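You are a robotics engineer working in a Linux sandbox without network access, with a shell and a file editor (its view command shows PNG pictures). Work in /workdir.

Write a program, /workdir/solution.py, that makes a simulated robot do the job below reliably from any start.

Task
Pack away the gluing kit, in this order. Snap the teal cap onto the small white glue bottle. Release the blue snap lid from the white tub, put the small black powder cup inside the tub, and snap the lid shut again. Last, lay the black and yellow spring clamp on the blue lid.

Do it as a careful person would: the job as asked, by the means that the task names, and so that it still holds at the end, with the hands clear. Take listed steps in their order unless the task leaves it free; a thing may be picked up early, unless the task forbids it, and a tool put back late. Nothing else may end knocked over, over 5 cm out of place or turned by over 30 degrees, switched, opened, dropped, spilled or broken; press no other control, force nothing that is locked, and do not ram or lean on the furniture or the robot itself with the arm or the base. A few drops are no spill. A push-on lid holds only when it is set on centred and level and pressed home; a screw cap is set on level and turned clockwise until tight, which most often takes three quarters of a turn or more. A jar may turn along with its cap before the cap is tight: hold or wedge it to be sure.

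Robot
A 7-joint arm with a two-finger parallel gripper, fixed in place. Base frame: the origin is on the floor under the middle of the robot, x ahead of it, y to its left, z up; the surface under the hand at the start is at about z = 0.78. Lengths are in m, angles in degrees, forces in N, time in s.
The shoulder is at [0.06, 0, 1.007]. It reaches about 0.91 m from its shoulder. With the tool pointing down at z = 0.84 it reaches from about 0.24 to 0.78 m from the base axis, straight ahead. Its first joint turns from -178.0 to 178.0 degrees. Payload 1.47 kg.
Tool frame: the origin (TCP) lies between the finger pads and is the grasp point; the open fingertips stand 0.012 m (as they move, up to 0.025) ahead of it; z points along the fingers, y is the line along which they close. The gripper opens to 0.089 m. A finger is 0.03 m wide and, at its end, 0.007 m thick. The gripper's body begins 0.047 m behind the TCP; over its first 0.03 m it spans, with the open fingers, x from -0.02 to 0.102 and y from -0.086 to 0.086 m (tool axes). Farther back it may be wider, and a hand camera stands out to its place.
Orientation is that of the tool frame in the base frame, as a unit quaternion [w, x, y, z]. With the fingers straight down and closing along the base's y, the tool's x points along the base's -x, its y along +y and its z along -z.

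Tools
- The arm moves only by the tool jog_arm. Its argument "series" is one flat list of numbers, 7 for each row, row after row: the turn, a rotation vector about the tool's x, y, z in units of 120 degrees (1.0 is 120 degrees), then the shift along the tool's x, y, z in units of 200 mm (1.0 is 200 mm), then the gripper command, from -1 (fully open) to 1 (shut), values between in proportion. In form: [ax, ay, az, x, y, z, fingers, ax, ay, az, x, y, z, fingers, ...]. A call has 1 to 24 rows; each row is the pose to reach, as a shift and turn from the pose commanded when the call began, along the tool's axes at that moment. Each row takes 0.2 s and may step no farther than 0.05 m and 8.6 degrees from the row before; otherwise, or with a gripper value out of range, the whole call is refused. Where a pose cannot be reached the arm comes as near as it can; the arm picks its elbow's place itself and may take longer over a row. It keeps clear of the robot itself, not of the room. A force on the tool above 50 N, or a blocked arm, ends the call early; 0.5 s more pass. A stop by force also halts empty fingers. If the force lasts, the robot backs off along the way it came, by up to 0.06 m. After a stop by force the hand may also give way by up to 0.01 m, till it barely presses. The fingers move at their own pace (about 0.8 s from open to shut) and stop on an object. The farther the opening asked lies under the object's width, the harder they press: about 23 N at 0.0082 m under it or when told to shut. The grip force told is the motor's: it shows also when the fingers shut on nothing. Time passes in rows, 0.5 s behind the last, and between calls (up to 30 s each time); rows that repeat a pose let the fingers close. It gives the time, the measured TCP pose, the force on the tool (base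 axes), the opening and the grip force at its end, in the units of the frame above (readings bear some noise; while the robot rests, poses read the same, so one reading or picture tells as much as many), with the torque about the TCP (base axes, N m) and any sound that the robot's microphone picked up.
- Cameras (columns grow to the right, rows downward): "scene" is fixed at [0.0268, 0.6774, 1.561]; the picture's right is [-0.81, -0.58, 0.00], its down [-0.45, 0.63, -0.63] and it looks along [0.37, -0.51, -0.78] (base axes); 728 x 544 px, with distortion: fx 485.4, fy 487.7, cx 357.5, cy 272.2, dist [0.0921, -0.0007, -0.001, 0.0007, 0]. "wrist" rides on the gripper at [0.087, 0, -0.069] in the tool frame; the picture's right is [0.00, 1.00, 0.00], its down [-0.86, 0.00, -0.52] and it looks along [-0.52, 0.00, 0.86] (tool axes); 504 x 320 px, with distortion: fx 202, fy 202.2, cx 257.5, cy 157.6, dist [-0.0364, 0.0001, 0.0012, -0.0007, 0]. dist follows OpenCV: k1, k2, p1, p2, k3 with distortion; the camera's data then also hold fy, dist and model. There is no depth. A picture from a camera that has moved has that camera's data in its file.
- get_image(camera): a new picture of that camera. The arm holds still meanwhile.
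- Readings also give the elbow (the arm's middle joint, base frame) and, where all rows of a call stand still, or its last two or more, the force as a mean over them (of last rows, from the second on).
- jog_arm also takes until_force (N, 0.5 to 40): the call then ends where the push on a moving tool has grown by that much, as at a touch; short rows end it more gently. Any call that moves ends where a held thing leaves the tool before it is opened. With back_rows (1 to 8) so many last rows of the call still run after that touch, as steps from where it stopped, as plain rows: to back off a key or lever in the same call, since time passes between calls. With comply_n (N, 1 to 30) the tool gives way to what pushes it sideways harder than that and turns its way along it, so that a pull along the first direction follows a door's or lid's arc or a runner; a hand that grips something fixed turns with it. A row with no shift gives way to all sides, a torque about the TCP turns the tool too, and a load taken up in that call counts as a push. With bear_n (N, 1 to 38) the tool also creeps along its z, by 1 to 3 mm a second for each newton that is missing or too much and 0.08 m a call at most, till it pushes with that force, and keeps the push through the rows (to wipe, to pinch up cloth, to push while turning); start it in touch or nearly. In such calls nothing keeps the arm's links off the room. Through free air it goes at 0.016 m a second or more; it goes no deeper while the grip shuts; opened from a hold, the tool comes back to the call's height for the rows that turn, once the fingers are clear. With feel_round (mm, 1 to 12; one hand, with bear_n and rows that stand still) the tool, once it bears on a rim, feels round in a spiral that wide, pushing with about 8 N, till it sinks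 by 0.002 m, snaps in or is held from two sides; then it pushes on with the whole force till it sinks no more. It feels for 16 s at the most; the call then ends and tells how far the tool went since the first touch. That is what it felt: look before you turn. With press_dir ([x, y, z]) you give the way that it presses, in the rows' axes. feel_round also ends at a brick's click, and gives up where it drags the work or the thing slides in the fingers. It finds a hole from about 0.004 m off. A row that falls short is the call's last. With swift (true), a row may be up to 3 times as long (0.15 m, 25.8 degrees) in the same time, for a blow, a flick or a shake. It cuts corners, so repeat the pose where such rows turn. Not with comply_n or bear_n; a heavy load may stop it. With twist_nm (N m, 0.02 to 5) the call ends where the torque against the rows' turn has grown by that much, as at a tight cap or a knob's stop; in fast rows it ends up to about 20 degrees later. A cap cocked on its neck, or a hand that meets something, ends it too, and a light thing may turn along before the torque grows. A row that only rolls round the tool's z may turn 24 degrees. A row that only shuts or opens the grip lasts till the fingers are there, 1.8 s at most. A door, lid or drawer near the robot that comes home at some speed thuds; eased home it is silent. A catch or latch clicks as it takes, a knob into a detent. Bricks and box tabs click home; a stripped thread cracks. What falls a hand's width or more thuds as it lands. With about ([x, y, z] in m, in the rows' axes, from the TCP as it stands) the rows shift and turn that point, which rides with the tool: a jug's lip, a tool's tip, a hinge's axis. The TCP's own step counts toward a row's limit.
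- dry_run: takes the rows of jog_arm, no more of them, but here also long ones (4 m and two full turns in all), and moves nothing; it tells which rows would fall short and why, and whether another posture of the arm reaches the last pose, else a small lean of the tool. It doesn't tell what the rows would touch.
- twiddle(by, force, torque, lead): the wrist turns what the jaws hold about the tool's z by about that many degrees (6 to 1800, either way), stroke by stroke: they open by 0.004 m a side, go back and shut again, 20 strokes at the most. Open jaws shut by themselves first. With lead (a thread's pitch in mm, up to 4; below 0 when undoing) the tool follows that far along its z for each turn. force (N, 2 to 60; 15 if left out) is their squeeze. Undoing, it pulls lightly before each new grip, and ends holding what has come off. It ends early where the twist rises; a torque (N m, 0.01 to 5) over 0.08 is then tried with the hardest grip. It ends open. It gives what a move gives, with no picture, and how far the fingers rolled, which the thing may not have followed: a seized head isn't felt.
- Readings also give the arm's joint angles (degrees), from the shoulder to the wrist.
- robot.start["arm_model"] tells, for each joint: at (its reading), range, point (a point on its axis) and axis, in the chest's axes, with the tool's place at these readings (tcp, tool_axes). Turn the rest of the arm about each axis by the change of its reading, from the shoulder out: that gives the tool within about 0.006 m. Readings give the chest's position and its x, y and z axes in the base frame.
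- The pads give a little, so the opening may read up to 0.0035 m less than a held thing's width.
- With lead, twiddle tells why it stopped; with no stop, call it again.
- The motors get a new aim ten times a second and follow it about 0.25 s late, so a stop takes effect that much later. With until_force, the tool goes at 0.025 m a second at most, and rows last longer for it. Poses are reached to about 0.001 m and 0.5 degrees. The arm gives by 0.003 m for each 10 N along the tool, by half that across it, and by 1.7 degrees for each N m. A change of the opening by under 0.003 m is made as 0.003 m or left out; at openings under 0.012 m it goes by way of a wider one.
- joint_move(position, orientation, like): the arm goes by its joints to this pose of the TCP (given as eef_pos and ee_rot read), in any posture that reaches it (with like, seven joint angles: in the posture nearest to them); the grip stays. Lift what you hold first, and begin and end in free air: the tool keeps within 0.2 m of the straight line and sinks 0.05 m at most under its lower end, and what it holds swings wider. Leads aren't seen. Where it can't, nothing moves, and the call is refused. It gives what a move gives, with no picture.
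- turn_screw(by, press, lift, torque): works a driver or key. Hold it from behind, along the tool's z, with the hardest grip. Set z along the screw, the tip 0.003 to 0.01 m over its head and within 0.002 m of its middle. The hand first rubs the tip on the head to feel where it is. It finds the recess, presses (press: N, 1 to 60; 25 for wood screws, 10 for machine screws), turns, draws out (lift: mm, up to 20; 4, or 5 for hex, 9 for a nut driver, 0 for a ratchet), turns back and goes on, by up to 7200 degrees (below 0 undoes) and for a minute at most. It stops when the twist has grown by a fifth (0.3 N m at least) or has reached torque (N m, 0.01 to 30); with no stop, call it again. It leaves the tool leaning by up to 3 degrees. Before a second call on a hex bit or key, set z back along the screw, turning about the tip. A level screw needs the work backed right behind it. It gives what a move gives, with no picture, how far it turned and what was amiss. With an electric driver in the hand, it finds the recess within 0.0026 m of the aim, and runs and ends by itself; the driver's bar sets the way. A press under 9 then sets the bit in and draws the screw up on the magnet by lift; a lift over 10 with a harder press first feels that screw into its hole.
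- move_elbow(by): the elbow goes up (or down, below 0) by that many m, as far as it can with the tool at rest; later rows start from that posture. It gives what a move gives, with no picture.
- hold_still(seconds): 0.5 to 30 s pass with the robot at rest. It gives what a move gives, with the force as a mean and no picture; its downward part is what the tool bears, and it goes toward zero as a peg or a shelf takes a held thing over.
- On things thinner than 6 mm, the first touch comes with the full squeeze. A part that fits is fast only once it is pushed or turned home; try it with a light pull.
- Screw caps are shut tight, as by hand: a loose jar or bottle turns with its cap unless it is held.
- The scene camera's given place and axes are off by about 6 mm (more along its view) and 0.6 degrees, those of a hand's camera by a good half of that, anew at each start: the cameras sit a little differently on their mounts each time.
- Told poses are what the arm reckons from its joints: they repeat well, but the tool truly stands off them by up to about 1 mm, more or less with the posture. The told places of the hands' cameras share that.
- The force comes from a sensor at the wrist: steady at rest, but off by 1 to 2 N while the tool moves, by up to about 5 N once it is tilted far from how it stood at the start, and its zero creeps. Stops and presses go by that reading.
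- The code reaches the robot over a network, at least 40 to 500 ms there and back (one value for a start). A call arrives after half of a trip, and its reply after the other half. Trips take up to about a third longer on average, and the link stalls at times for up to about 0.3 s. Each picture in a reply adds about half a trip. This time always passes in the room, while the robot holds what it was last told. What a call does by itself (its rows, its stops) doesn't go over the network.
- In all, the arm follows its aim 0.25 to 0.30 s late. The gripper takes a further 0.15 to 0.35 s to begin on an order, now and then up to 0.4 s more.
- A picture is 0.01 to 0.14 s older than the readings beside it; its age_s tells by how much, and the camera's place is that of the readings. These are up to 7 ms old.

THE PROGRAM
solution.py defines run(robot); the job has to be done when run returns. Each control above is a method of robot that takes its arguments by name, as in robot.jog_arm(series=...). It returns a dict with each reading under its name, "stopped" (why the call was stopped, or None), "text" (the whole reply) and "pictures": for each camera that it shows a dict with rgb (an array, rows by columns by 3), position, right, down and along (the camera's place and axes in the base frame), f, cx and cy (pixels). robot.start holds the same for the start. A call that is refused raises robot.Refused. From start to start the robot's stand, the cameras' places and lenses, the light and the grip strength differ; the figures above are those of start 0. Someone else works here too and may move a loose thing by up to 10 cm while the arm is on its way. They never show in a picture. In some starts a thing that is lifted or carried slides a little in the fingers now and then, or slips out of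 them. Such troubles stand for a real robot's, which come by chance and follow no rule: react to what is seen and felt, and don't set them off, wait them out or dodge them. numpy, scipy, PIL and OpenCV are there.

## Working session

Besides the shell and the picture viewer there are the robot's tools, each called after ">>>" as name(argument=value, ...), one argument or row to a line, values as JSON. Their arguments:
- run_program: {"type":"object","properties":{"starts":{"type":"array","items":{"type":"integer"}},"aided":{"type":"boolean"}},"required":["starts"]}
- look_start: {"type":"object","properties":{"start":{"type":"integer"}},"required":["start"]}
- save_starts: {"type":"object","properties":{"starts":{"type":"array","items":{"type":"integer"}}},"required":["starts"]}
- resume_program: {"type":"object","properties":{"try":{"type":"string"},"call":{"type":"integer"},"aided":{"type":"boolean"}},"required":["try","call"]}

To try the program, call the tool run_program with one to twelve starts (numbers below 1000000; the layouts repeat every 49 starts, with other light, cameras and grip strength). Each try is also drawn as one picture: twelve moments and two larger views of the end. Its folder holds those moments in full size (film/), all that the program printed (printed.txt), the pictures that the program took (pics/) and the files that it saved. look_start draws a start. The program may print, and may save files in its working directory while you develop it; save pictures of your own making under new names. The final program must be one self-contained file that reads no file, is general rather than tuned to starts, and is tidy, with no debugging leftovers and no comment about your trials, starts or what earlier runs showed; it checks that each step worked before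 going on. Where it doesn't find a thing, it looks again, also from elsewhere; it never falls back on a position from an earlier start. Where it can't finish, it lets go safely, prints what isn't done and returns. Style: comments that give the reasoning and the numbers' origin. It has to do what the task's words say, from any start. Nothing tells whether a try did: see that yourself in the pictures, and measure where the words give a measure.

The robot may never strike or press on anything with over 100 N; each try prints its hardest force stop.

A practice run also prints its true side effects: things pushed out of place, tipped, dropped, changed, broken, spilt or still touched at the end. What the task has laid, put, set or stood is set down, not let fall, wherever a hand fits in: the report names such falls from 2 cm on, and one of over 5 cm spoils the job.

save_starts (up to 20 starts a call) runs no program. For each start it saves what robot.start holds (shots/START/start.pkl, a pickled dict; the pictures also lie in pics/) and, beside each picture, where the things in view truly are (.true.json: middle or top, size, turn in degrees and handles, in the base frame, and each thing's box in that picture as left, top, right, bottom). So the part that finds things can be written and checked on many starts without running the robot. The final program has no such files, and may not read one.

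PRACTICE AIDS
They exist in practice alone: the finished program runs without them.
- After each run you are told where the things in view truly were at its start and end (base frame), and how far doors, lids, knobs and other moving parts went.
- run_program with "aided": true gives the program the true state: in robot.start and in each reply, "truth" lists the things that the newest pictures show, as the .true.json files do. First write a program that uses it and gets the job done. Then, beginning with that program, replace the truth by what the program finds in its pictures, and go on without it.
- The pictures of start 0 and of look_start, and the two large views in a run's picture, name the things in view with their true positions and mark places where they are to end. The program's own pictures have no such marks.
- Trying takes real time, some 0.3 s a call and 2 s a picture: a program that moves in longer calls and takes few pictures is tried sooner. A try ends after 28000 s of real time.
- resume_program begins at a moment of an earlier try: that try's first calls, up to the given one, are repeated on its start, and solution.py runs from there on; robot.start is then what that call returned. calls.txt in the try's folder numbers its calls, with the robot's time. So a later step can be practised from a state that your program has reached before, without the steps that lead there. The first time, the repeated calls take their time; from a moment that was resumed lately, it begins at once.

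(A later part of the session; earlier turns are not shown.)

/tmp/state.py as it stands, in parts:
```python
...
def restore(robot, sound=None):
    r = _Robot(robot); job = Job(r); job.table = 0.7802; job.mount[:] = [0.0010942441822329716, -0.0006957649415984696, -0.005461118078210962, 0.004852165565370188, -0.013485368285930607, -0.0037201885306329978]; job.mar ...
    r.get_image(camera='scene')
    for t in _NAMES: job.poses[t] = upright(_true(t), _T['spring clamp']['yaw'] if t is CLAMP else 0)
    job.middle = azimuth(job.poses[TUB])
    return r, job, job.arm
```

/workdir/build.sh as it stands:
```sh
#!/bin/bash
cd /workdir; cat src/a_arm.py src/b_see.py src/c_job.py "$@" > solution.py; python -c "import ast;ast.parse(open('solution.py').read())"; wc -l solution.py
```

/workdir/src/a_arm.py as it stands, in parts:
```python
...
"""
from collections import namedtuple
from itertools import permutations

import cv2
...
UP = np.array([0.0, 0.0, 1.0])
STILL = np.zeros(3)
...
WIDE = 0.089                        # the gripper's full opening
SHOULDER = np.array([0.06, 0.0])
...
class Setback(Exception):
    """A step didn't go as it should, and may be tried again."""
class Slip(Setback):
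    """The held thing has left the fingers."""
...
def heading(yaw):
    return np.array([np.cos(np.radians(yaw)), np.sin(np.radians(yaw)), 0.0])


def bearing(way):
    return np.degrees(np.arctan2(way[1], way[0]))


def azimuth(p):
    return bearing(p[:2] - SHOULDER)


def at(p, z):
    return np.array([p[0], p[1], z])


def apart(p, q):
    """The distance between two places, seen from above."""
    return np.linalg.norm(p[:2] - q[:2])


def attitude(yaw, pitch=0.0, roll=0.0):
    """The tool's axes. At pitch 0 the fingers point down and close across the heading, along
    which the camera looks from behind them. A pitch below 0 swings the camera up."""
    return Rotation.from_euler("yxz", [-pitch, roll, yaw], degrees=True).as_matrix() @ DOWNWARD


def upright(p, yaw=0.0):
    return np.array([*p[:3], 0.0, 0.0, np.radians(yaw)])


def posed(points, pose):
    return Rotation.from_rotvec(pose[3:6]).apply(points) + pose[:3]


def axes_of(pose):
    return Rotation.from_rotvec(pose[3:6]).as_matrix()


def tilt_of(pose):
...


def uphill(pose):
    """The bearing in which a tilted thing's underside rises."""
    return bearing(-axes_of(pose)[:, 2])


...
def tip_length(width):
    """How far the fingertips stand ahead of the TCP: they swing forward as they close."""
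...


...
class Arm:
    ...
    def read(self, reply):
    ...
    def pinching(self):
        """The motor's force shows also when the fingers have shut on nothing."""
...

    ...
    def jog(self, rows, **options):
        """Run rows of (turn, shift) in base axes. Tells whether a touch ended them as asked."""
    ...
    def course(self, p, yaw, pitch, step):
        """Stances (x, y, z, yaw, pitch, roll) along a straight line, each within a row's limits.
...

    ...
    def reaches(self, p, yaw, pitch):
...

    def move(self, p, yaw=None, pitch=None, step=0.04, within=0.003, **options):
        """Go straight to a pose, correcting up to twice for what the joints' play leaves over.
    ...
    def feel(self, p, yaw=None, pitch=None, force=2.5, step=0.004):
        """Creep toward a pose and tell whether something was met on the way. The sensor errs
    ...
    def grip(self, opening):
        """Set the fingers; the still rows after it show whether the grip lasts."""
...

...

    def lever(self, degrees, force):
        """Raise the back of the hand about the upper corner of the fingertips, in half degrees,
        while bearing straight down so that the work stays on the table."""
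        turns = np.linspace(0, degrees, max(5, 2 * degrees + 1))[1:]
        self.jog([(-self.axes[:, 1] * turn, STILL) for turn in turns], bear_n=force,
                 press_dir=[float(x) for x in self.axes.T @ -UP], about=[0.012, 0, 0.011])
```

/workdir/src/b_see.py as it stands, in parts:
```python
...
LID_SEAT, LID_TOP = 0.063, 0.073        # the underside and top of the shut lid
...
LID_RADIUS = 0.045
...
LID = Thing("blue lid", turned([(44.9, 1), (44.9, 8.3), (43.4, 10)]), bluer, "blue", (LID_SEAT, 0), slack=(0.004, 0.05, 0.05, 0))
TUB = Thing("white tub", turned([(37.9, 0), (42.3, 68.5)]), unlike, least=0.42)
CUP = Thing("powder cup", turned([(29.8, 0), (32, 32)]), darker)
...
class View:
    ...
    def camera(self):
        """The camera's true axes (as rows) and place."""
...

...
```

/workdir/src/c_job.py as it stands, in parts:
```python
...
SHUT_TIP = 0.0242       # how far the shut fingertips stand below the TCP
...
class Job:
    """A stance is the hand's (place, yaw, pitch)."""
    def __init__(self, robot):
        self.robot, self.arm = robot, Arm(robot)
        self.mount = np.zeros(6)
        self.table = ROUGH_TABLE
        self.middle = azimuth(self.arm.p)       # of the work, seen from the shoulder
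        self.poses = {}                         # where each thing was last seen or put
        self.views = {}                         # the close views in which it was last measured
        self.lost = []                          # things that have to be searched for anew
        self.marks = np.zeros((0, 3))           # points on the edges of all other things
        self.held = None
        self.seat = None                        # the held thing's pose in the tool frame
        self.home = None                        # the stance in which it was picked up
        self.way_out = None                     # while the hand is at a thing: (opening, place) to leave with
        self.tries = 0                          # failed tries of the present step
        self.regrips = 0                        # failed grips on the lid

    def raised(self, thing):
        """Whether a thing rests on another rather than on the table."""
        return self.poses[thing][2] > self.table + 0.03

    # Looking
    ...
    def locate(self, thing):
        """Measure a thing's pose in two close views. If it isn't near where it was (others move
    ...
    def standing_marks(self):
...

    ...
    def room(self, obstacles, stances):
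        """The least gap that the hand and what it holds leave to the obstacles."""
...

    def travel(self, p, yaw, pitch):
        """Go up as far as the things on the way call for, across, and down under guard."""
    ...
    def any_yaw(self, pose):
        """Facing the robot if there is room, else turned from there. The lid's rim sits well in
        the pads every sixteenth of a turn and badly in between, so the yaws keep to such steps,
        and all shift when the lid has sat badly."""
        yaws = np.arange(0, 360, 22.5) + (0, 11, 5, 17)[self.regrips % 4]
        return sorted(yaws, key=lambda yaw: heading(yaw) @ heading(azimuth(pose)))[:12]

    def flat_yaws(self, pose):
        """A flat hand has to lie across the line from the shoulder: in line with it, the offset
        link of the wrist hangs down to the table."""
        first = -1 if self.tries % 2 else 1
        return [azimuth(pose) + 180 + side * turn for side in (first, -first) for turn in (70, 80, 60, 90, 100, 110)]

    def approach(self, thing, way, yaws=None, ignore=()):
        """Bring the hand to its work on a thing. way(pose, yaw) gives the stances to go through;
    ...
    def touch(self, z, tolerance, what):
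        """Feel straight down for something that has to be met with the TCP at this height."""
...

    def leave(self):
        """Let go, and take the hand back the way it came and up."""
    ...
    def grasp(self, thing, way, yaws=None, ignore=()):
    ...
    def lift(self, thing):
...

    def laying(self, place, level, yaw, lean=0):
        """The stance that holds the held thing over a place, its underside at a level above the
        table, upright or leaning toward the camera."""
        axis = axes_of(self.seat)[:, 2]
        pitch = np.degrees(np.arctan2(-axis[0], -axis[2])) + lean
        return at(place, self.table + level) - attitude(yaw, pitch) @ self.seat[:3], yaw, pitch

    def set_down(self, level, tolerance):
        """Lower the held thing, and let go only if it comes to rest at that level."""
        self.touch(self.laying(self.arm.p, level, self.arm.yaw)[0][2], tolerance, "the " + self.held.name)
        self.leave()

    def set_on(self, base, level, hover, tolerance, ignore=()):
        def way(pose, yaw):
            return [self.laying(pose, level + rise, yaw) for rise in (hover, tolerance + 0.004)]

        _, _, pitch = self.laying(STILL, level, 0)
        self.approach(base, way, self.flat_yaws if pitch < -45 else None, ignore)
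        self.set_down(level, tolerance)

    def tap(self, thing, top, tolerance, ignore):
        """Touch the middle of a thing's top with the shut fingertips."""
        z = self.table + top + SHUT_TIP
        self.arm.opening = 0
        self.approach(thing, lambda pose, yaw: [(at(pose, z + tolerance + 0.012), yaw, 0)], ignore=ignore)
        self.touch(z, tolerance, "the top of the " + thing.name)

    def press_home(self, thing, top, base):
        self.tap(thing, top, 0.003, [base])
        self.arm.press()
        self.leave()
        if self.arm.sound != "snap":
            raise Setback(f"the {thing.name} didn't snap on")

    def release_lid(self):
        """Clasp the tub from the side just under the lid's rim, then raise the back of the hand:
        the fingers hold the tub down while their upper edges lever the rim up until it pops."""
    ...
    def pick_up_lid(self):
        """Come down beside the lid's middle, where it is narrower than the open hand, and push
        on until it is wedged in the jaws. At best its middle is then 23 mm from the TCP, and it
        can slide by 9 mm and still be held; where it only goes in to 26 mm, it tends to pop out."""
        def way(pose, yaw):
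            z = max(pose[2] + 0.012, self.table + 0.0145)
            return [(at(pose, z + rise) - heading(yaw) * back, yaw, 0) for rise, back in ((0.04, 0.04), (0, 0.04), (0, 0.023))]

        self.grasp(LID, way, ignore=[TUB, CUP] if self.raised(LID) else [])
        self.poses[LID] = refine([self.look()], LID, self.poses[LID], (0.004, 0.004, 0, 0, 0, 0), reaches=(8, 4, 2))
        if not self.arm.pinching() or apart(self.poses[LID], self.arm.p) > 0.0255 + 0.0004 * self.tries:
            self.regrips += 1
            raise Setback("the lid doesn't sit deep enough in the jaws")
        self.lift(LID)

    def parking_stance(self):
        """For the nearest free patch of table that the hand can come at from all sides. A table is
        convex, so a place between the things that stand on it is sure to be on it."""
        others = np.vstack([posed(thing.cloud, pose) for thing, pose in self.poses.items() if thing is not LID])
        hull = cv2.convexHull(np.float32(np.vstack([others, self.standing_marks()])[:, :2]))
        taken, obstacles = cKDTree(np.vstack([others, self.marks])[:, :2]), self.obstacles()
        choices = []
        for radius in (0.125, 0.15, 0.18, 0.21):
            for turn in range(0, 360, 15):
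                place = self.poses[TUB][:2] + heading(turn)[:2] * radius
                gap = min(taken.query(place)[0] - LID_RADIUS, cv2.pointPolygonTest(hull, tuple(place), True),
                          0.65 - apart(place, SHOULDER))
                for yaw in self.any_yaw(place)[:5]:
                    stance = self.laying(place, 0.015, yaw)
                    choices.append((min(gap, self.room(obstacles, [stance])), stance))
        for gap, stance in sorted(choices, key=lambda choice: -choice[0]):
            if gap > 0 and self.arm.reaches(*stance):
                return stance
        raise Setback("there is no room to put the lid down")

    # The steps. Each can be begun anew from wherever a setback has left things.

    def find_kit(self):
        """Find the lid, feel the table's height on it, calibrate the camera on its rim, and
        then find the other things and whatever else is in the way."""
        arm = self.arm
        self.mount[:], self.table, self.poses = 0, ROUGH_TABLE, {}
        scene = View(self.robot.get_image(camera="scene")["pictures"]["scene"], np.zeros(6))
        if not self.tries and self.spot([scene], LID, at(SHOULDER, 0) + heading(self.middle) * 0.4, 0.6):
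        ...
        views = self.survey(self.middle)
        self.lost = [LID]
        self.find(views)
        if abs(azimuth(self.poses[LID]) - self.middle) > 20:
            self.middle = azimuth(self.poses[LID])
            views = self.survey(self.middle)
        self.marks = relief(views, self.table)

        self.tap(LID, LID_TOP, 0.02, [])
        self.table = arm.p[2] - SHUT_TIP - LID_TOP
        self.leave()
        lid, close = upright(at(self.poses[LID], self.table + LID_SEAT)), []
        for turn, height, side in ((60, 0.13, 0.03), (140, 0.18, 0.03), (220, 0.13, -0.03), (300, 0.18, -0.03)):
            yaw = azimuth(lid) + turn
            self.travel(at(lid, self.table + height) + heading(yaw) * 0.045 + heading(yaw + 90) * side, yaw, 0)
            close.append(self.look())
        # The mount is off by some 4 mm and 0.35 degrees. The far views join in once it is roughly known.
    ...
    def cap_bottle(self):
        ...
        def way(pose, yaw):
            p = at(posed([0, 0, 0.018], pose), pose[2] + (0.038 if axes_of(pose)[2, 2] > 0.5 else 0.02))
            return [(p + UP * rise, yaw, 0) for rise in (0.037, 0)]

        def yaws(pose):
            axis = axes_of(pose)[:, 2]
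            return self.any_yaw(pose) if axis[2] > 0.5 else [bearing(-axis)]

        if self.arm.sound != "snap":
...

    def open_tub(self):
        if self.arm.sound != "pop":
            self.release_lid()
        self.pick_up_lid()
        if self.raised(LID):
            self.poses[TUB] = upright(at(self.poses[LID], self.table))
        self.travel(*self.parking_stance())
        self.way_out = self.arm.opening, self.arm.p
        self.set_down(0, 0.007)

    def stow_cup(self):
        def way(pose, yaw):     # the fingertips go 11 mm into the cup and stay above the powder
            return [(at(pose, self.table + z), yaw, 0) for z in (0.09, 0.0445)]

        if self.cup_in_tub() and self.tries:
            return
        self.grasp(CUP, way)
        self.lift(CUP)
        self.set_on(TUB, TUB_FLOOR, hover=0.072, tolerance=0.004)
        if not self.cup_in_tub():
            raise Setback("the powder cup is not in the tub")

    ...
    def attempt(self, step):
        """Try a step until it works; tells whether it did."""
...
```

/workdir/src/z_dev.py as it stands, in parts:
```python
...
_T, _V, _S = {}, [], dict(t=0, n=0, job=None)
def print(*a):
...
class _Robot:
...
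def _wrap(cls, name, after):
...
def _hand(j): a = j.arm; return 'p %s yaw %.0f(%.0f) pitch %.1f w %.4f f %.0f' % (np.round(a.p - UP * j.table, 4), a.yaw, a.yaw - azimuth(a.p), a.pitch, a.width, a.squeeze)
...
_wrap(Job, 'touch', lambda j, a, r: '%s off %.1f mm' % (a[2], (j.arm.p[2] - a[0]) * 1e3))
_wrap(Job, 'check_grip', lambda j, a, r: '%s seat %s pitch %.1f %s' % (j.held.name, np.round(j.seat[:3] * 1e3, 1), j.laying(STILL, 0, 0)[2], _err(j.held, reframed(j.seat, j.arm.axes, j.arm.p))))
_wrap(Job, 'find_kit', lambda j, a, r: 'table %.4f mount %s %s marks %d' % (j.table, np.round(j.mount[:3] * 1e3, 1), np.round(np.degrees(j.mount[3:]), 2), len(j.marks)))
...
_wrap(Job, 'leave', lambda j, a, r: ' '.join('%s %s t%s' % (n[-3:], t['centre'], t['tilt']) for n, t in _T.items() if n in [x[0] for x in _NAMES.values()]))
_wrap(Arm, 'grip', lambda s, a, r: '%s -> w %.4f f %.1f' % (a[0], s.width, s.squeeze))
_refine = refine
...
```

```bash
cd /workdir && python - <<'EOF'
a=open('src/a_arm.py').read()
old=a[a.index('    def lever(self'):]
new='''    def bear_down(self, rows, force, **options):
        self.jog(rows, bear_n=force, press_dir=[float(x) for x in self.axes.T @ -UP], **options)

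    def lever(self, degrees, force):
        """Raise the back of the hand about the upper corner of the fingertips, in half degrees,
        while bearing straight down so that the work stays on the table."""
        turns = np.linspace(0, degrees, max(5, 2 * degrees + 1))[1:]
        self.bear_down([(-self.axes[:, 1] * turn, STILL) for turn in turns], force, about=[0.012, 0, 0.011])
'''
a=a.replace(old,new)
open('src/a_arm.py','w').write(a)

c=open('src/c_job.py').read()
c=c.replace("return self.poses[thing][2] > self.table + 0.03\n","return self.poses[thing][2] > self.table + 0.05\n")
c=c.replace('''        all shift when the lid has sat badly."""
''','''XX''') if False else c
c=c.replace('''    def flat_yaws(self, pose):''','''    def uphill_yaws(self, pose):
        """A tilted thing is taken from its low side, with both fingers at one height."""
        return self.any_yaw(pose) if tilt_of(pose) < 6 else [uphill(pose) + turn for turn in (0, -8, 8)]

    def flat_yaws(self, pose):''')
old=c[c.index('    def laying(self'):c.index('    def set_down(self')]
new='''    def level_pitch(self):
        """The pitch at which the held thing is upright."""
        axis = axes_of(self.seat)[:, 2]
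        return np.degrees(np.arctan2(-axis[0], -axis[2]))

    def laying(self, place, level, yaw, lean=0):
        """The stance that holds the held thing over a place, its underside at a level above the
        table, upright or leaning toward the camera."""
        pitch = self.level_pitch() + lean
        return at(place, self.table + level) - attitude(yaw, pitch) @ self.seat[:3], yaw, pitch

'''
c=c.replace(old,new)
c=c.replace('''        _, _, pitch = self.laying(STILL, level, 0)
        self.approach(base, way, self.flat_yaws if pitch < -45 else None, ignore)
''','''        self.approach(base, way, self.flat_yaws if self.level_pitch() < -45 else None, ignore)
''')
old=c[c.index('    def tap(self'):c.index('    def press_home(self')]
new='''    def point_at(self, thing, height, ignore=()):
        """Bring the shut fingertips over a thing's middle, to a height above the table."""
        self.arm.opening = 0
        self.approach(thing, lambda pose, yaw: [(at(pose, self.table + height + SHUT_TIP), yaw, 0)], ignore=ignore)

    def tap(self, thing, top, tolerance, ignore=()):
        self.point_at(thing, top + tolerance + 0.012, ignore)
        self.touch(self.table + top + SHUT_TIP, tolerance, "the top of the " + thing.name)

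'''
c=c.replace(old,new)
c=c.replace("self.tap(LID, LID_TOP, 0.02, [])","self.tap(LID, LID_TOP, 0.02)")
c=c.replace("self.grasp(LID, way, ignore=[TUB, CUP] if self.raised(LID) else [])","self.grasp(LID, way, self.uphill_yaws, ignore=[TUB, CUP] if self.raised(LID) else [])")
old=c[c.index('    def parking_stance(self'):c.index('    # The steps.')]
new='''    def parking_stance(self, lean):
        """For the nearest free patch of table that the hand can come at from all sides. A table is
        convex, so a place between the things that stand on it is sure to be on it. A lid that
        leans gets its low edge 15 mm over the table, where that edge will be once it lies."""
        others = np.vstack([posed(thing.cloud, pose) for thing, pose in self.poses.items() if thing is not LID])
        hull = cv2.convexHull(np.float32(np.vstack([others, self.standing_marks()])[:, :2]))
        taken, obstacles = cKDTree(np.vstack([others, self.marks])[:, :2]), self.obstacles()
        back, level = LID_RADIUS * (1 - np.cos(np.radians(lean))), LID_RADIUS * abs(np.sin(np.radians(lean))) + 0.015
        choices = []
        for radius in (0.125, 0.15, 0.18, 0.21):
            for turn in range(0, 360, 15):
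                place = self.poses[TUB][:3] + heading(turn) * radius
                gap = min(taken.query(place[:2])[0] - LID_RADIUS, cv2.pointPolygonTest(hull, tuple(place[:2]), True),
                          0.65 - apart(place, SHOULDER))
                for yaw in self.flat_yaws(place) if self.level_pitch() + lean < -45 else self.any_yaw(place)[:5]:
                    stance = self.laying(place - heading(yaw) * back, level, yaw, lean)
                    choices.append((min(gap, self.room(obstacles, [stance])), stance))
        for gap, stance in sorted(choices, key=lambda choice: -choice[0]):
            if gap > 0 and self.arm.reaches(*stance):
                return stance
        raise Setback("there is no room to put the lid down")

    def park_lid(self):
        self.travel(*self.parking_stance(0))
        self.way_out = self.arm.opening, self.arm.p
        self.set_down(0, 0.007)

    def pick_up_leaning_lid(self):
        """From above, until the fingertips are 8 mm short of its middle, as in the usual grip."""
        def way(pose, yaw):
            tilt = np.radians(tilt_of(pose))
            slope = heading(uphill(pose)) * np.cos(tilt) + UP * np.sin(tilt)
            p = posed([0, 0, 0.005], pose) + slope * (0.008 + 0.005 / np.tan(tilt)) + UP * tip_length(WIDE)
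            return [(p + slope * back + UP * rise, yaw, 0) for rise, back in ((0.03, 0.02), (0, 0.02), (0, 0))]

        self.grasp(LID, way, self.uphill_yaws, ignore=[TUB])
        self.lift(LID)

    def tip_lid_over(self, pitch):
        """Stand the held lid on its edge and draw the hand along. The edge stays where it is, so the
        lid turns between the pads until it is sure to sink onto the side that the hand goes to."""
        arm = self.arm
        self.travel(arm.p, azimuth(arm.p) + 180, 0)     # the wrist goes flat only from its plain posture
        self.travel(*self.parking_stance(pitch - self.level_pitch()))
        self.way_out = arm.opening, arm.p
        self.touch(arm.p[2] - 0.015, 0.012, "the edge of the lid")
        ahead = heading(arm.yaw)
        self.poses[LID] = upright(at(arm.p + ahead * 0.03, self.table))
        self.held, self.way_out = None, (WIDE, arm.p + ahead * 0.07)
        arm.bear_down([(STILL, ahead * 0.002 * row) for row in range(20)], 5)
        self.leave()

    def right_lid(self):
        """A lid that fell may lean on something or lie on its back. See to it that it lies on the
        tub, or flat on the table with its top up. On its back it is hollow, which a touch tells."""
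        self.locate(LID)
        if self.raised(LID):
            return
        if tilt_of(self.poses[LID]) > 30:
            self.pick_up_leaning_lid()
            self.tip_lid_over(0)
        elif tilt_of(self.poses[LID]) > 6:
            self.pick_up_lid()
            self.park_lid()
        for _ in range(3):
            self.point_at(LID, 0.025)
            top_up = self.arm.feel(at(self.arm.p, self.table + 0.006 + SHUT_TIP), step=0.002)
            self.leave()
            if top_up:
                return
            self.pick_up_lid()
            self.tip_lid_over(-80)
        raise Setback("the lid lies on its back")

'''
c=c.replace(old,new)
old=c[c.index('    def open_tub(self'):c.index('    def stow_cup(self')]
new='''    def open_tub(self):
        if self.tries:
            self.right_lid()
            if not self.raised(LID):
                return
        if self.arm.sound != "pop":
            self.release_lid()
        self.pick_up_lid()
        self.poses[TUB] = upright(at(self.poses[LID], self.table))
        self.park_lid()

'''
c=c.replace(old,new)
c=c.replace('''        if self.arm.sound != "snap":
            self.pick_up_lid()
            self.approach(TUB''','''        if self.arm.sound != "snap":
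            if self.tries:
                self.right_lid()
            self.pick_up_lid()
            self.approach(TUB''')
c=c.replace('''            axis = axes_of(pose)[:, 2]
            return self.any_yaw(pose) if axis[2] > 0.5 else [bearing(-axis)]
''','''            return self.any_yaw(pose) if tilt_of(pose) < 60 else [uphill(pose)]
''')
c=c.replace("(0.038 if axes_of(pose)[2, 2] > 0.5 else 0.02)","(0.038 if tilt_of(pose) < 60 else 0.02)")
open('src/c_job.py','w').write(c)
z=open('src/z_dev.py').read()
z=z.replace("j.laying(STILL, 0, 0)[2]","j.level_pitch()")
z=z.replace("_wrap(Arm, 'grip'","""def _peek(s, a, r):
    if not _T or len(a[0]) < 19: return None
    s.robot.get_image(camera='wrist'); return '%s F %s lid %s' % (_hand(_S['job']), s.force, _T['tub lid'])
_wrap(Arm, 'bear_down', _peek)
_wrap(Arm, 'feel', lambda s, a, r: '%s at %.4f' % (r, s.p[2] - _S['job'].table - SHUT_TIP) if _sys._getframe(2).f_code.co_name == 'right_lid' else None)
_wrap(Arm, 'grip'""")
open('src/z_dev.py','w').write(z)
EOF
cat > /tmp/exp.py <<'EOF'
def run(robot):
    r, job, a = restore(robot, 'pop')
    job.poses[LID] = upright(at(job.poses[LID], job.table)); job.tries = 1
    try: job.right_lid()
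    except Setback as e: print('SETBACK', e)
    r.get_image(camera='scene'); print(_T['tub lid'])
EOF
./build.sh src/z_dev.py /tmp/state.py /tmp/exp.py; for r in 049 050 052 053 054; do tail -1 runs/${r}_start31/calls.txt; done
```

```text
1261 solution.py
217 326.2 s get_image
217 326.6 s get_image
217 324.8 s get_image
218 326.9 s get_image
217 324.1 s get_image
```

>>> resume_program(
  try="052_start31",
  call=217,
  aided=true,
)

```text
start 31: the program ran to its end; ended at 381 s after 41 calls; force stops 0; side effects: soda tub/cap is still touched; picture: runs/055_start31/film.png
truly, at the start (base frame, m): instant glue bottle middle [0.679, 0.099, 0.823], turned -45.0 degrees; soda tub middle [0.438, 0.226, 0.815], turned -45.0 degrees; small powder cup middle [0.544, 0.333, 0.796], turned -45.0 degrees; spring clamp middle [0.285, 0.495, 0.792], turned -45.0 degrees; tub lid middle [0.438, 0.226, 0.848], turned -45.0 degrees; pipe lamp body middle [0.494, 0.508, 0.836], turned -69.0 degrees
truly, at the end (base frame, m): instant glue bottle middle [0.679, 0.1, 0.823], turned -45.0 degrees; soda tub middle [0.439, 0.228, 0.815], turned -45.0 degrees; small powder cup middle [0.441, 0.227, 0.806], turned -67.0 degrees; spring clamp middle [0.285, 0.495, 0.792], turned -45.0 degrees; tub lid middle [0.334, 0.35, 0.826], turned -106.0 degrees; pipe lamp body middle [0.494, 0.508, 0.836], turned -69.0 degrees; marked pipe middle [0.276, 0.672, 0.848], turned -45.0 degrees; glue cap middle [0.679, 0.1, 0.86], turned -44.0 degrees
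SETBACK the arm was stopped: stopped in row 9: the arm was blocked (arm near the robot's body); the commanded pose is now the measured one
{'centre': [0.334, 0.35, 0.826], 'yaw': -106.0, 'tilt': 88}
```

>>> resume_program(
  try="050_start31",
  call=217,
  aided=true,
)

```text
start 31: the program ran to its end; ended at 366 s after 30 calls; force stops 0; side effects: none; picture: runs/056_start31/film.png
truly, at the start (base frame, m): instant glue bottle middle [0.679, 0.099, 0.823], turned -45.0 degrees; soda tub middle [0.438, 0.226, 0.815], turned -45.0 degrees; small powder cup middle [0.544, 0.333, 0.796], turned -45.0 degrees; spring clamp middle [0.285, 0.495, 0.792], turned -45.0 degrees; tub lid middle [0.438, 0.226, 0.848], turned -45.0 degrees; pipe lamp body middle [0.494, 0.508, 0.836], turned -69.0 degrees
truly, at the end (base frame, m): instant glue bottle middle [0.679, 0.1, 0.823], turned -45.0 degrees; soda tub middle [0.439, 0.228, 0.815], turned -45.0 degrees; small powder cup middle [0.441, 0.227, 0.806], turned -67.0 degrees; spring clamp middle [0.285, 0.495, 0.792], turned -45.0 degrees; tub lid middle [0.322, 0.362, 0.785], turned -80.0 degrees; pipe lamp body middle [0.494, 0.508, 0.836], turned -69.0 degrees; marked pipe middle [0.276, 0.672, 0.848], turned -45.0 degrees; glue cap middle [0.679, 0.1, 0.86], turned -44.0 degrees
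SETBACK the held thing slipped out of the fingers
{'centre': [0.322, 0.362, 0.785], 'yaw': -80.0, 'tilt': 0}
```

```bash
cd /workdir && for d in runs/055* runs/056*; do echo == $d; cut -c1-230 $d/log.txt; done
```

```text
== runs/055_start31
 328.1 #5   search blue lid v2 score 0.86 [ 0.518  0.322  0.782 -0.015  0.022  0.   ] err [ 1.1 -0.5  1.6] tilt 180 0.6s
 331.4 #9   search blue lid v4 score 0.86 [ 0.518  0.322  0.782 -0.011  0.017  0.   ] err [ 1.3 -0.5  1.7] tilt 180 0.6s
 338.9 #13   confirm blue lid edged 0.83 seen 0.80 rel 1.00 err [ 1.3 -0.6  1.5] tilt 180
 340.2 #14 approach blue lid err [ 1.3 -0.6  1.5] tilt 180 | p [0.5186 0.3226 0.0493] yaw 225(190) pitch 0.0 w 0.0000 f 19
 343.0 #15 feel False at 0.0061
 345.3 #16 leave tle [0.679, 0.1, 0.823] t0 tub [0.439, 0.228, 0.815] t0 cup [0.441, 0.227, 0.806] t2 amp [0.285, 0.495, 0.792] t2 lid [0.517, 0.323, 0.785] t180 cap [0.679, 0.1, 0.86] t0
 348.2 #20   search blue lid v7 score 0.86 [ 0.518  0.322  0.782 -0.013  0.011  0.   ] err [ 1.2 -0.5  1.8] tilt 180 0.6s
 355.5 #24   confirm blue lid edged 0.84 seen 1.00 rel 1.00 err [ 1.2 -0.5  0.8] tilt 180
 361.4 #27 approach blue lid err [1.2 0.5 0.8] tilt 180 | p [0.5341 0.3381 0.0141] yaw 225(190) pitch 0.3 w 0.0887 f 0
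 364.0 #29 grip 0.083 -> w 0.0887 f 16.8
 364.0 #30   depth 22.8 true 23.6 rel -1.5
 366.4 #32 check_grip blue lid seat [-22.8   0.8  13.9] pitch -0.3 err [ 1.5 -0.8  0.8] tilt 180
 367.8 #34 parking_stance (array([0.33816963, 0.34889786, 0.86430483]), np.float64(164.68184287945869), np.float64(-80.0))
 378.7 #39 touch the edge of the lid off 1.8 mm
 381.1 #40   ! bear_down Setback("the arm was stopped: stopped in row 9: the arm was blocked (arm near the robot's body); the commanded pose is now the measured one") p [0.3261 0.3514 0.0711] yaw 164(112) pitch -80.2 w 0.0887 f 17
SETBACK the arm was stopped: stopped in row 9: the arm was blocked (arm near the robot's body); the commanded pose is now the measured one
{'centre': [0.334, 0.35, 0.826], 'yaw': -106.0, 'tilt': 88}
== runs/056_start31
 329.5 #5   search blue lid v2 score 0.79 [ 0.476  0.253  0.822 -0.701  0.991  0.   ] err [-3.2 -3.8  3. ] tilt 70 0.8s
 333.0 #9   search blue lid v4 score 0.78 [ 0.476  0.253  0.823 -0.705  0.995  0.   ] err [-3.  -3.8  3.7] tilt 70 0.8s
 338.1 #13   confirm blue lid edged 0.85 seen 1.00 rel 1.00 err [-2.9 -3.9  3.5] tilt 70
 345.2 #17 approach blue lid err [-3.9 -3.9  3.5] tilt 70 | p [0.4771 0.2542 0.0661] yaw 215(184) pitch 0.1 w 0.0893 f 0
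 347.7 #19 grip 0.083 -> w 0.0893 f 16.9
 349.1 #21 check_grip blue lid seat [-1.6  0.3 24. ] pitch -69.7 err [-3.8 -4.2  3. ] tilt 70
 350.4 #23 parking_stance (array([0.33347059, 0.37741027, 0.86143426]), np.float64(225.0), np.float64(0.0))
 361.3 #28 touch the edge of the lid off 0.4 mm
 365.3 #29 SOUND ['stopped in row 17: the held thing left the tool; the commanded pose is now the measured one'] stopped in row 17: the held thing left the tool; the commanded pose is now the measured one
 365.3 #29   ! bear_down Slip('the held thing slipped out of the fingers') p [0.3135 0.3569 0.0554] yaw 225(170) pitch 0.4 w 0.0831 f 0
SETBACK the held thing slipped out of the fingers
{'centre': [0.322, 0.362, 0.785], 'yaw': -80.0, 'tilt': 0}
```

View /workdir/runs/055_start31/film.png

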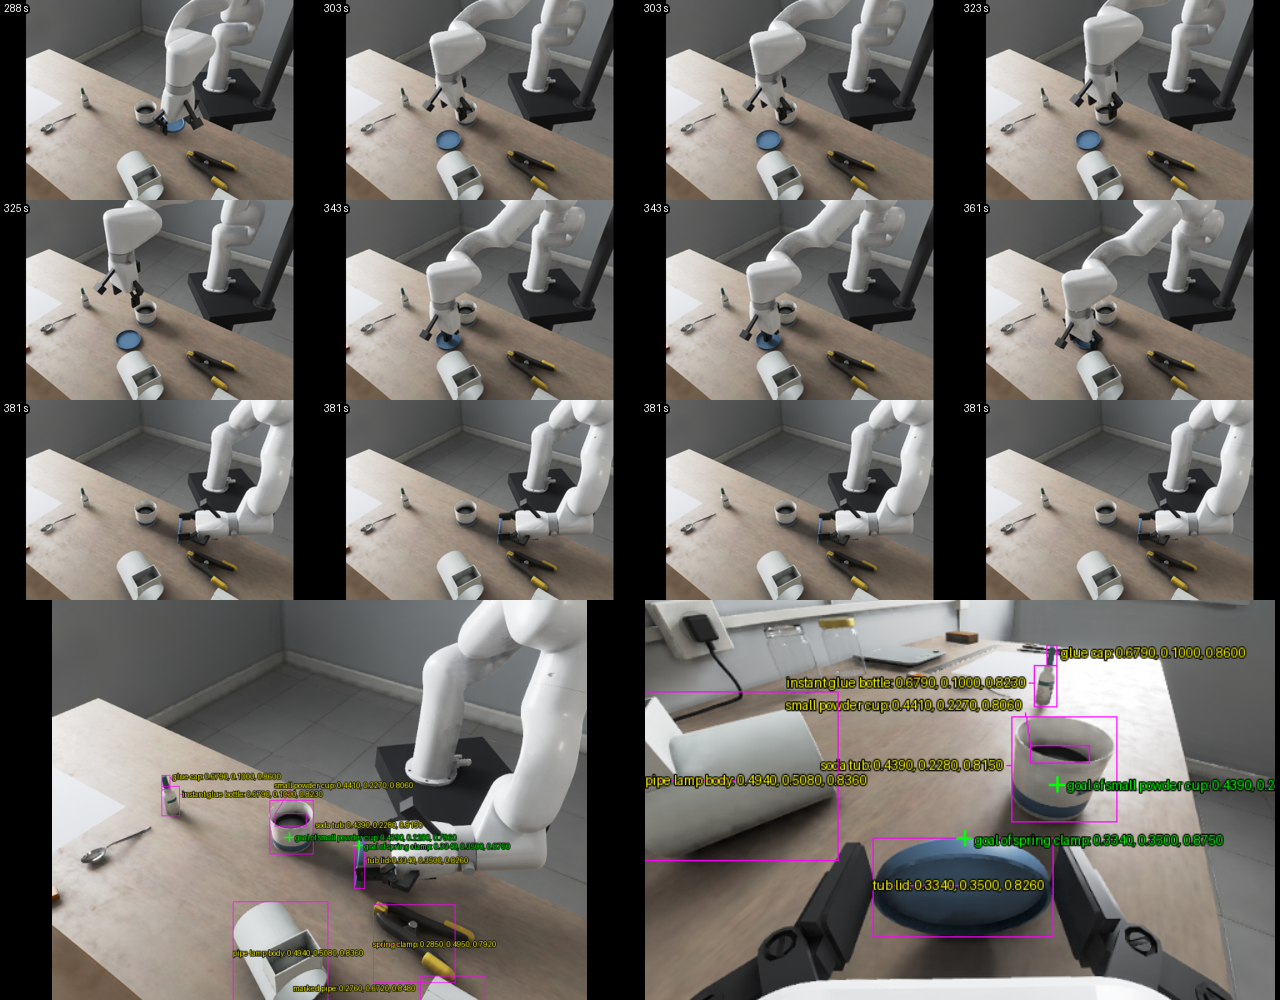

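```bash
cd /workdir && tail -12 runs/055_start31/calls.log; tail -8 runs/055_start31/calls.txt
```

```text
#30 364.0 get_image 0 {} None F None w None 
#31 366.4 jog_arm 8 {} [0.534, 0.3379, 0.8906] F [0.1, 0.0, -0.5] w 0.0887 
#32 366.4 get_image 0 {} None F None w None 
#33 367.8 jog_arm 3 {} [0.5336, 0.3379, 0.8899] F [0.2, 0.0, -0.2] w 0.0887 
#34 367.8 dry_run 5 {} None F None w None 
#35 372.3 jog_arm 14 {} [0.3379, 0.3492, 0.8902] F [-0.2, -0.1, 0.0] w 0.0887 
#36 374.2 jog_arm 4 {'until_force': 6} [0.339, 0.3485, 0.8639] F [-0.5, -0.1, 0.2] w 0.0887 
#37 375.3 jog_arm 2 {'until_force': 6} [0.3377, 0.3486, 0.8641] F [-0.6, -0.1, 0.2] w 0.0887 
#38 377.7 jog_arm 15 {'until_force': 2.5} [0.3378, 0.3486, 0.851] F [-0.2, -0.3, 0.6] w 0.0887 stopped in row 9: the force on the tool changed by as much a
#39 378.7 jog_arm 8 {'until_force': 3.0} [0.3377, 0.3485, 0.8509] F [-0.5, -0.3, 0.5] w 0.0887 stopped in row 2: the force on the tool changed by as much a
#40 381.1 jog_arm 20 {'bear_n': 5} [0.3261, 0.3514, 0.8513] F [-0.9, 0.0, 1.0] w 0.0887 stopped in row 9: the arm was blocked (arm near the robot's 
#41 381.1 get_image 0 {} None F None w None 
251 368.3 s dry_run
252 372.3 s jog_arm
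253 374.2 s jog_arm
254 375.3 s jog_arm
255 377.7 s jog_arm
256 378.7 s jog_arm
257 381.1 s jog_arm
258 381.2 s get_image
```

```bash
cd /workdir && python - <<'EOF'
c=open('src/c_job.py').read()
c=c.replace('''        for gap, stance in sorted(choices, key=lambda choice: -choice[0]):
            if gap > 0 and self.arm.reaches(*stance):
                return stance
''','''        for gap, (p, yaw, pitch) in sorted(choices, key=lambda choice: -choice[0]):
            if gap > 0 and all(self.arm.reaches(p + heading(yaw) * ahead, yaw, pitch) for ahead in {0, 3 * back}):
                return p, yaw, pitch
''')
c=c.replace('''        arm.bear_down([(STILL, ahead * 0.002 * row) for row in range(20)], 5)
''','''        with suppress(Slip):
            arm.bear_down([(STILL, ahead * 0.002 * row) for row in range(20)], 5)
''')
open('src/c_job.py','w').write(c)
a=open('src/a_arm.py').read()
a=a.replace("from collections import namedtuple\n","from collections import namedtuple\nfrom contextlib import suppress\n")
open('src/a_arm.py','w').write(a)
EOF
./build.sh src/z_dev.py /tmp/state.py /tmp/exp.py
```

```text
1263 solution.py
```

>>> resume_program(
  try="052_start31",
  call=217,
  aided=true,
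)

```text
start 31: the program ran to its end; ended at 412 s after 60 calls; force stops 0; side effects: none; picture: runs/057_start31/film.png
truly, at the start (base frame, m): instant glue bottle middle [0.679, 0.099, 0.823], turned -45.0 degrees; soda tub middle [0.438, 0.226, 0.815], turned -45.0 degrees; small powder cup middle [0.544, 0.333, 0.796], turned -45.0 degrees; spring clamp middle [0.285, 0.495, 0.792], turned -45.0 degrees; tub lid middle [0.438, 0.226, 0.848], turned -45.0 degrees; pipe lamp body middle [0.494, 0.508, 0.836], turned -69.0 degrees
truly, at the end (base frame, m): instant glue bottle middle [0.679, 0.1, 0.823], turned -45.0 degrees; soda tub middle [0.439, 0.228, 0.815], turned -45.0 degrees; small powder cup middle [0.441, 0.227, 0.806], turned -67.0 degrees; spring clamp middle [0.285, 0.495, 0.792], turned -45.0 degrees; tub lid middle [0.288, 0.37, 0.785], turned -131.0 degrees; pipe lamp body middle [0.494, 0.508, 0.836], turned -69.0 degrees; marked pipe middle [0.276, 0.672, 0.848], turned -45.0 degrees
{'centre': [0.288, 0.37, 0.785], 'yaw': -131.0, 'tilt': 0}
```

```bash
cd /workdir && for d in runs/057*; do echo == $d; cut -c1-230 $d/log.txt | tail -n +11; done
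```

```text
== runs/057_start31
 365.6 #31   depth 23.9 true 24.4 rel -2.5
 368.1 #33 check_grip blue lid seat [-23.8   1.1  14.8] pitch -0.4 err [ 2.3 -0.8  0.9] tilt 180
 369.6 #36 parking_stance (array([0.33743654, 0.34937184, 0.86543514]), np.float64(164.68184287945869), np.float64(-80.0))
 379.6 #40 touch the edge of the lid off 1.7 mm
 384.3 #42 bear_down p [0.3013 0.3589 0.0678] yaw 165(109) pitch -80.3 w 0.0883 f 16 F [ 0.4 -0.9  1.8] lid {'centre': [0.314, 0.356, 0.823], 'yaw': -117.0, 'tilt': 62}
 387.1 #44 grip 0.089 -> w 0.0887 f 0.1
 390.8 #46 leave tle [0.679, 0.1, 0.823] t0 tub [0.439, 0.228, 0.815] t0 cup [0.441, 0.227, 0.806] t2 amp [0.285, 0.495, 0.792] t2 lid [0.289, 0.368, 0.785] t0 cap [0.679, 0.1, 0.86] t0
 396.3 #50   search blue lid v13 score 0.87 [ 0.289  0.368  0.78   0.012 -0.007  0.   ] err [0.4 0.1 0. ] tilt 0 0.6s
 404.9 #55   confirm blue lid edged 0.78 seen 0.80 rel 0.99 err [ 0.6  0.1 -0.2] tilt 0
 406.1 #56 approach blue lid err [ 0.6  0.1 -0.2] tilt 0 | p [0.2894 0.3684 0.0497] yaw 248(190) pitch 0.3 w 0.0000 f 19
 409.8 #58 feel True at 0.0093
 412.0 #59 leave tle [0.679, 0.1, 0.823] t0 tub [0.439, 0.228, 0.815] t0 cup [0.441, 0.227, 0.806] t2 amp [0.285, 0.495, 0.792] t2 lid [0.288, 0.37, 0.785] t0 cap [0.679, 0.1, 0.86] t0
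{'centre': [0.288, 0.37, 0.785], 'yaw': -131.0, 'tilt': 0}
```

```bash
cd /workdir && python - <<'EOF'
c=open('src/c_job.py').read()
c=c.replace('''        self.held = None
        if opening != arm.opening:
            arm.grip(opening)
        if apart(place, arm.p) > 0.004:
            arm.move(at(place, arm.p[2]), step=0.007)
''','''        self.held, self.way_out = None, (opening, place)
        if opening != arm.opening:
            arm.grip(opening)
        if apart(place, arm.p) > 0.004:
            with suppress(Setback):         # as far as it goes
                arm.move(at(place, arm.p[2]), step=0.007)
''')
open('src/c_job.py','w').write(c)
EOF
cat > /tmp/exp_lid.py <<'EOF'

import os
_rng = np.random.default_rng(int.from_bytes(os.urandom(4), 'little'))
_D = dict(when=_rng.choice(['open_tub', 'shut_tub']), done=False)
_travel = Job.travel
def _dropping(self, p, yaw, pitch):
    a = self.arm
    if self.held is LID and not _D['done'] and _S.get('step') == _D['when']:
        _D['done'] = True
        off = _rng.uniform(.025, .085)
        rows = a.course(at(p, a.p[2]), yaw, pitch, .003)
        row = min(rows, key=lambda r: abs(apart(r[:3] + attitude(*r[3:5]) @ self.seat[:3], self.poses[TUB]) - off))
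        a.move(row[:3], *row[3:5], step=.025)
        for k in range(6):
            a.grip(0)
            if not a.pinching(): break
            a.grip(WIDE)
            try: a.jog([(STILL, -heading(a.yaw) * .05)] * 2 + [(STILL, STILL)] * 2, swift=True)
            except Setback: break
        a.grip(0.083); self.robot.hold_still(seconds=1); self.robot.get_image(camera='scene')
        print('DROP in %s off %.0f ->' % (_D['when'], off * 1e3), _T['tub lid'])
        raise Slip('test drop')
    return _travel(self, p, yaw, pitch)
Job.travel = _dropping
def run(robot):
    job = Job(_Robot(robot))
    for step in (job.find_kit, job.open_tub, job.stow_cup, job.shut_tub, job.withdraw):
        _S['step'] = step.__name__
        if not job.attempt(step): print('Not done', step.__name__); break
    job.robot.get_image(camera='scene'); print('END', job.arm.sound, _T['tub lid'], _T['soda tub'])
EOF
./build.sh src/z_dev.py /tmp/exp_lid.py
```

```text
1279 solution.py
```

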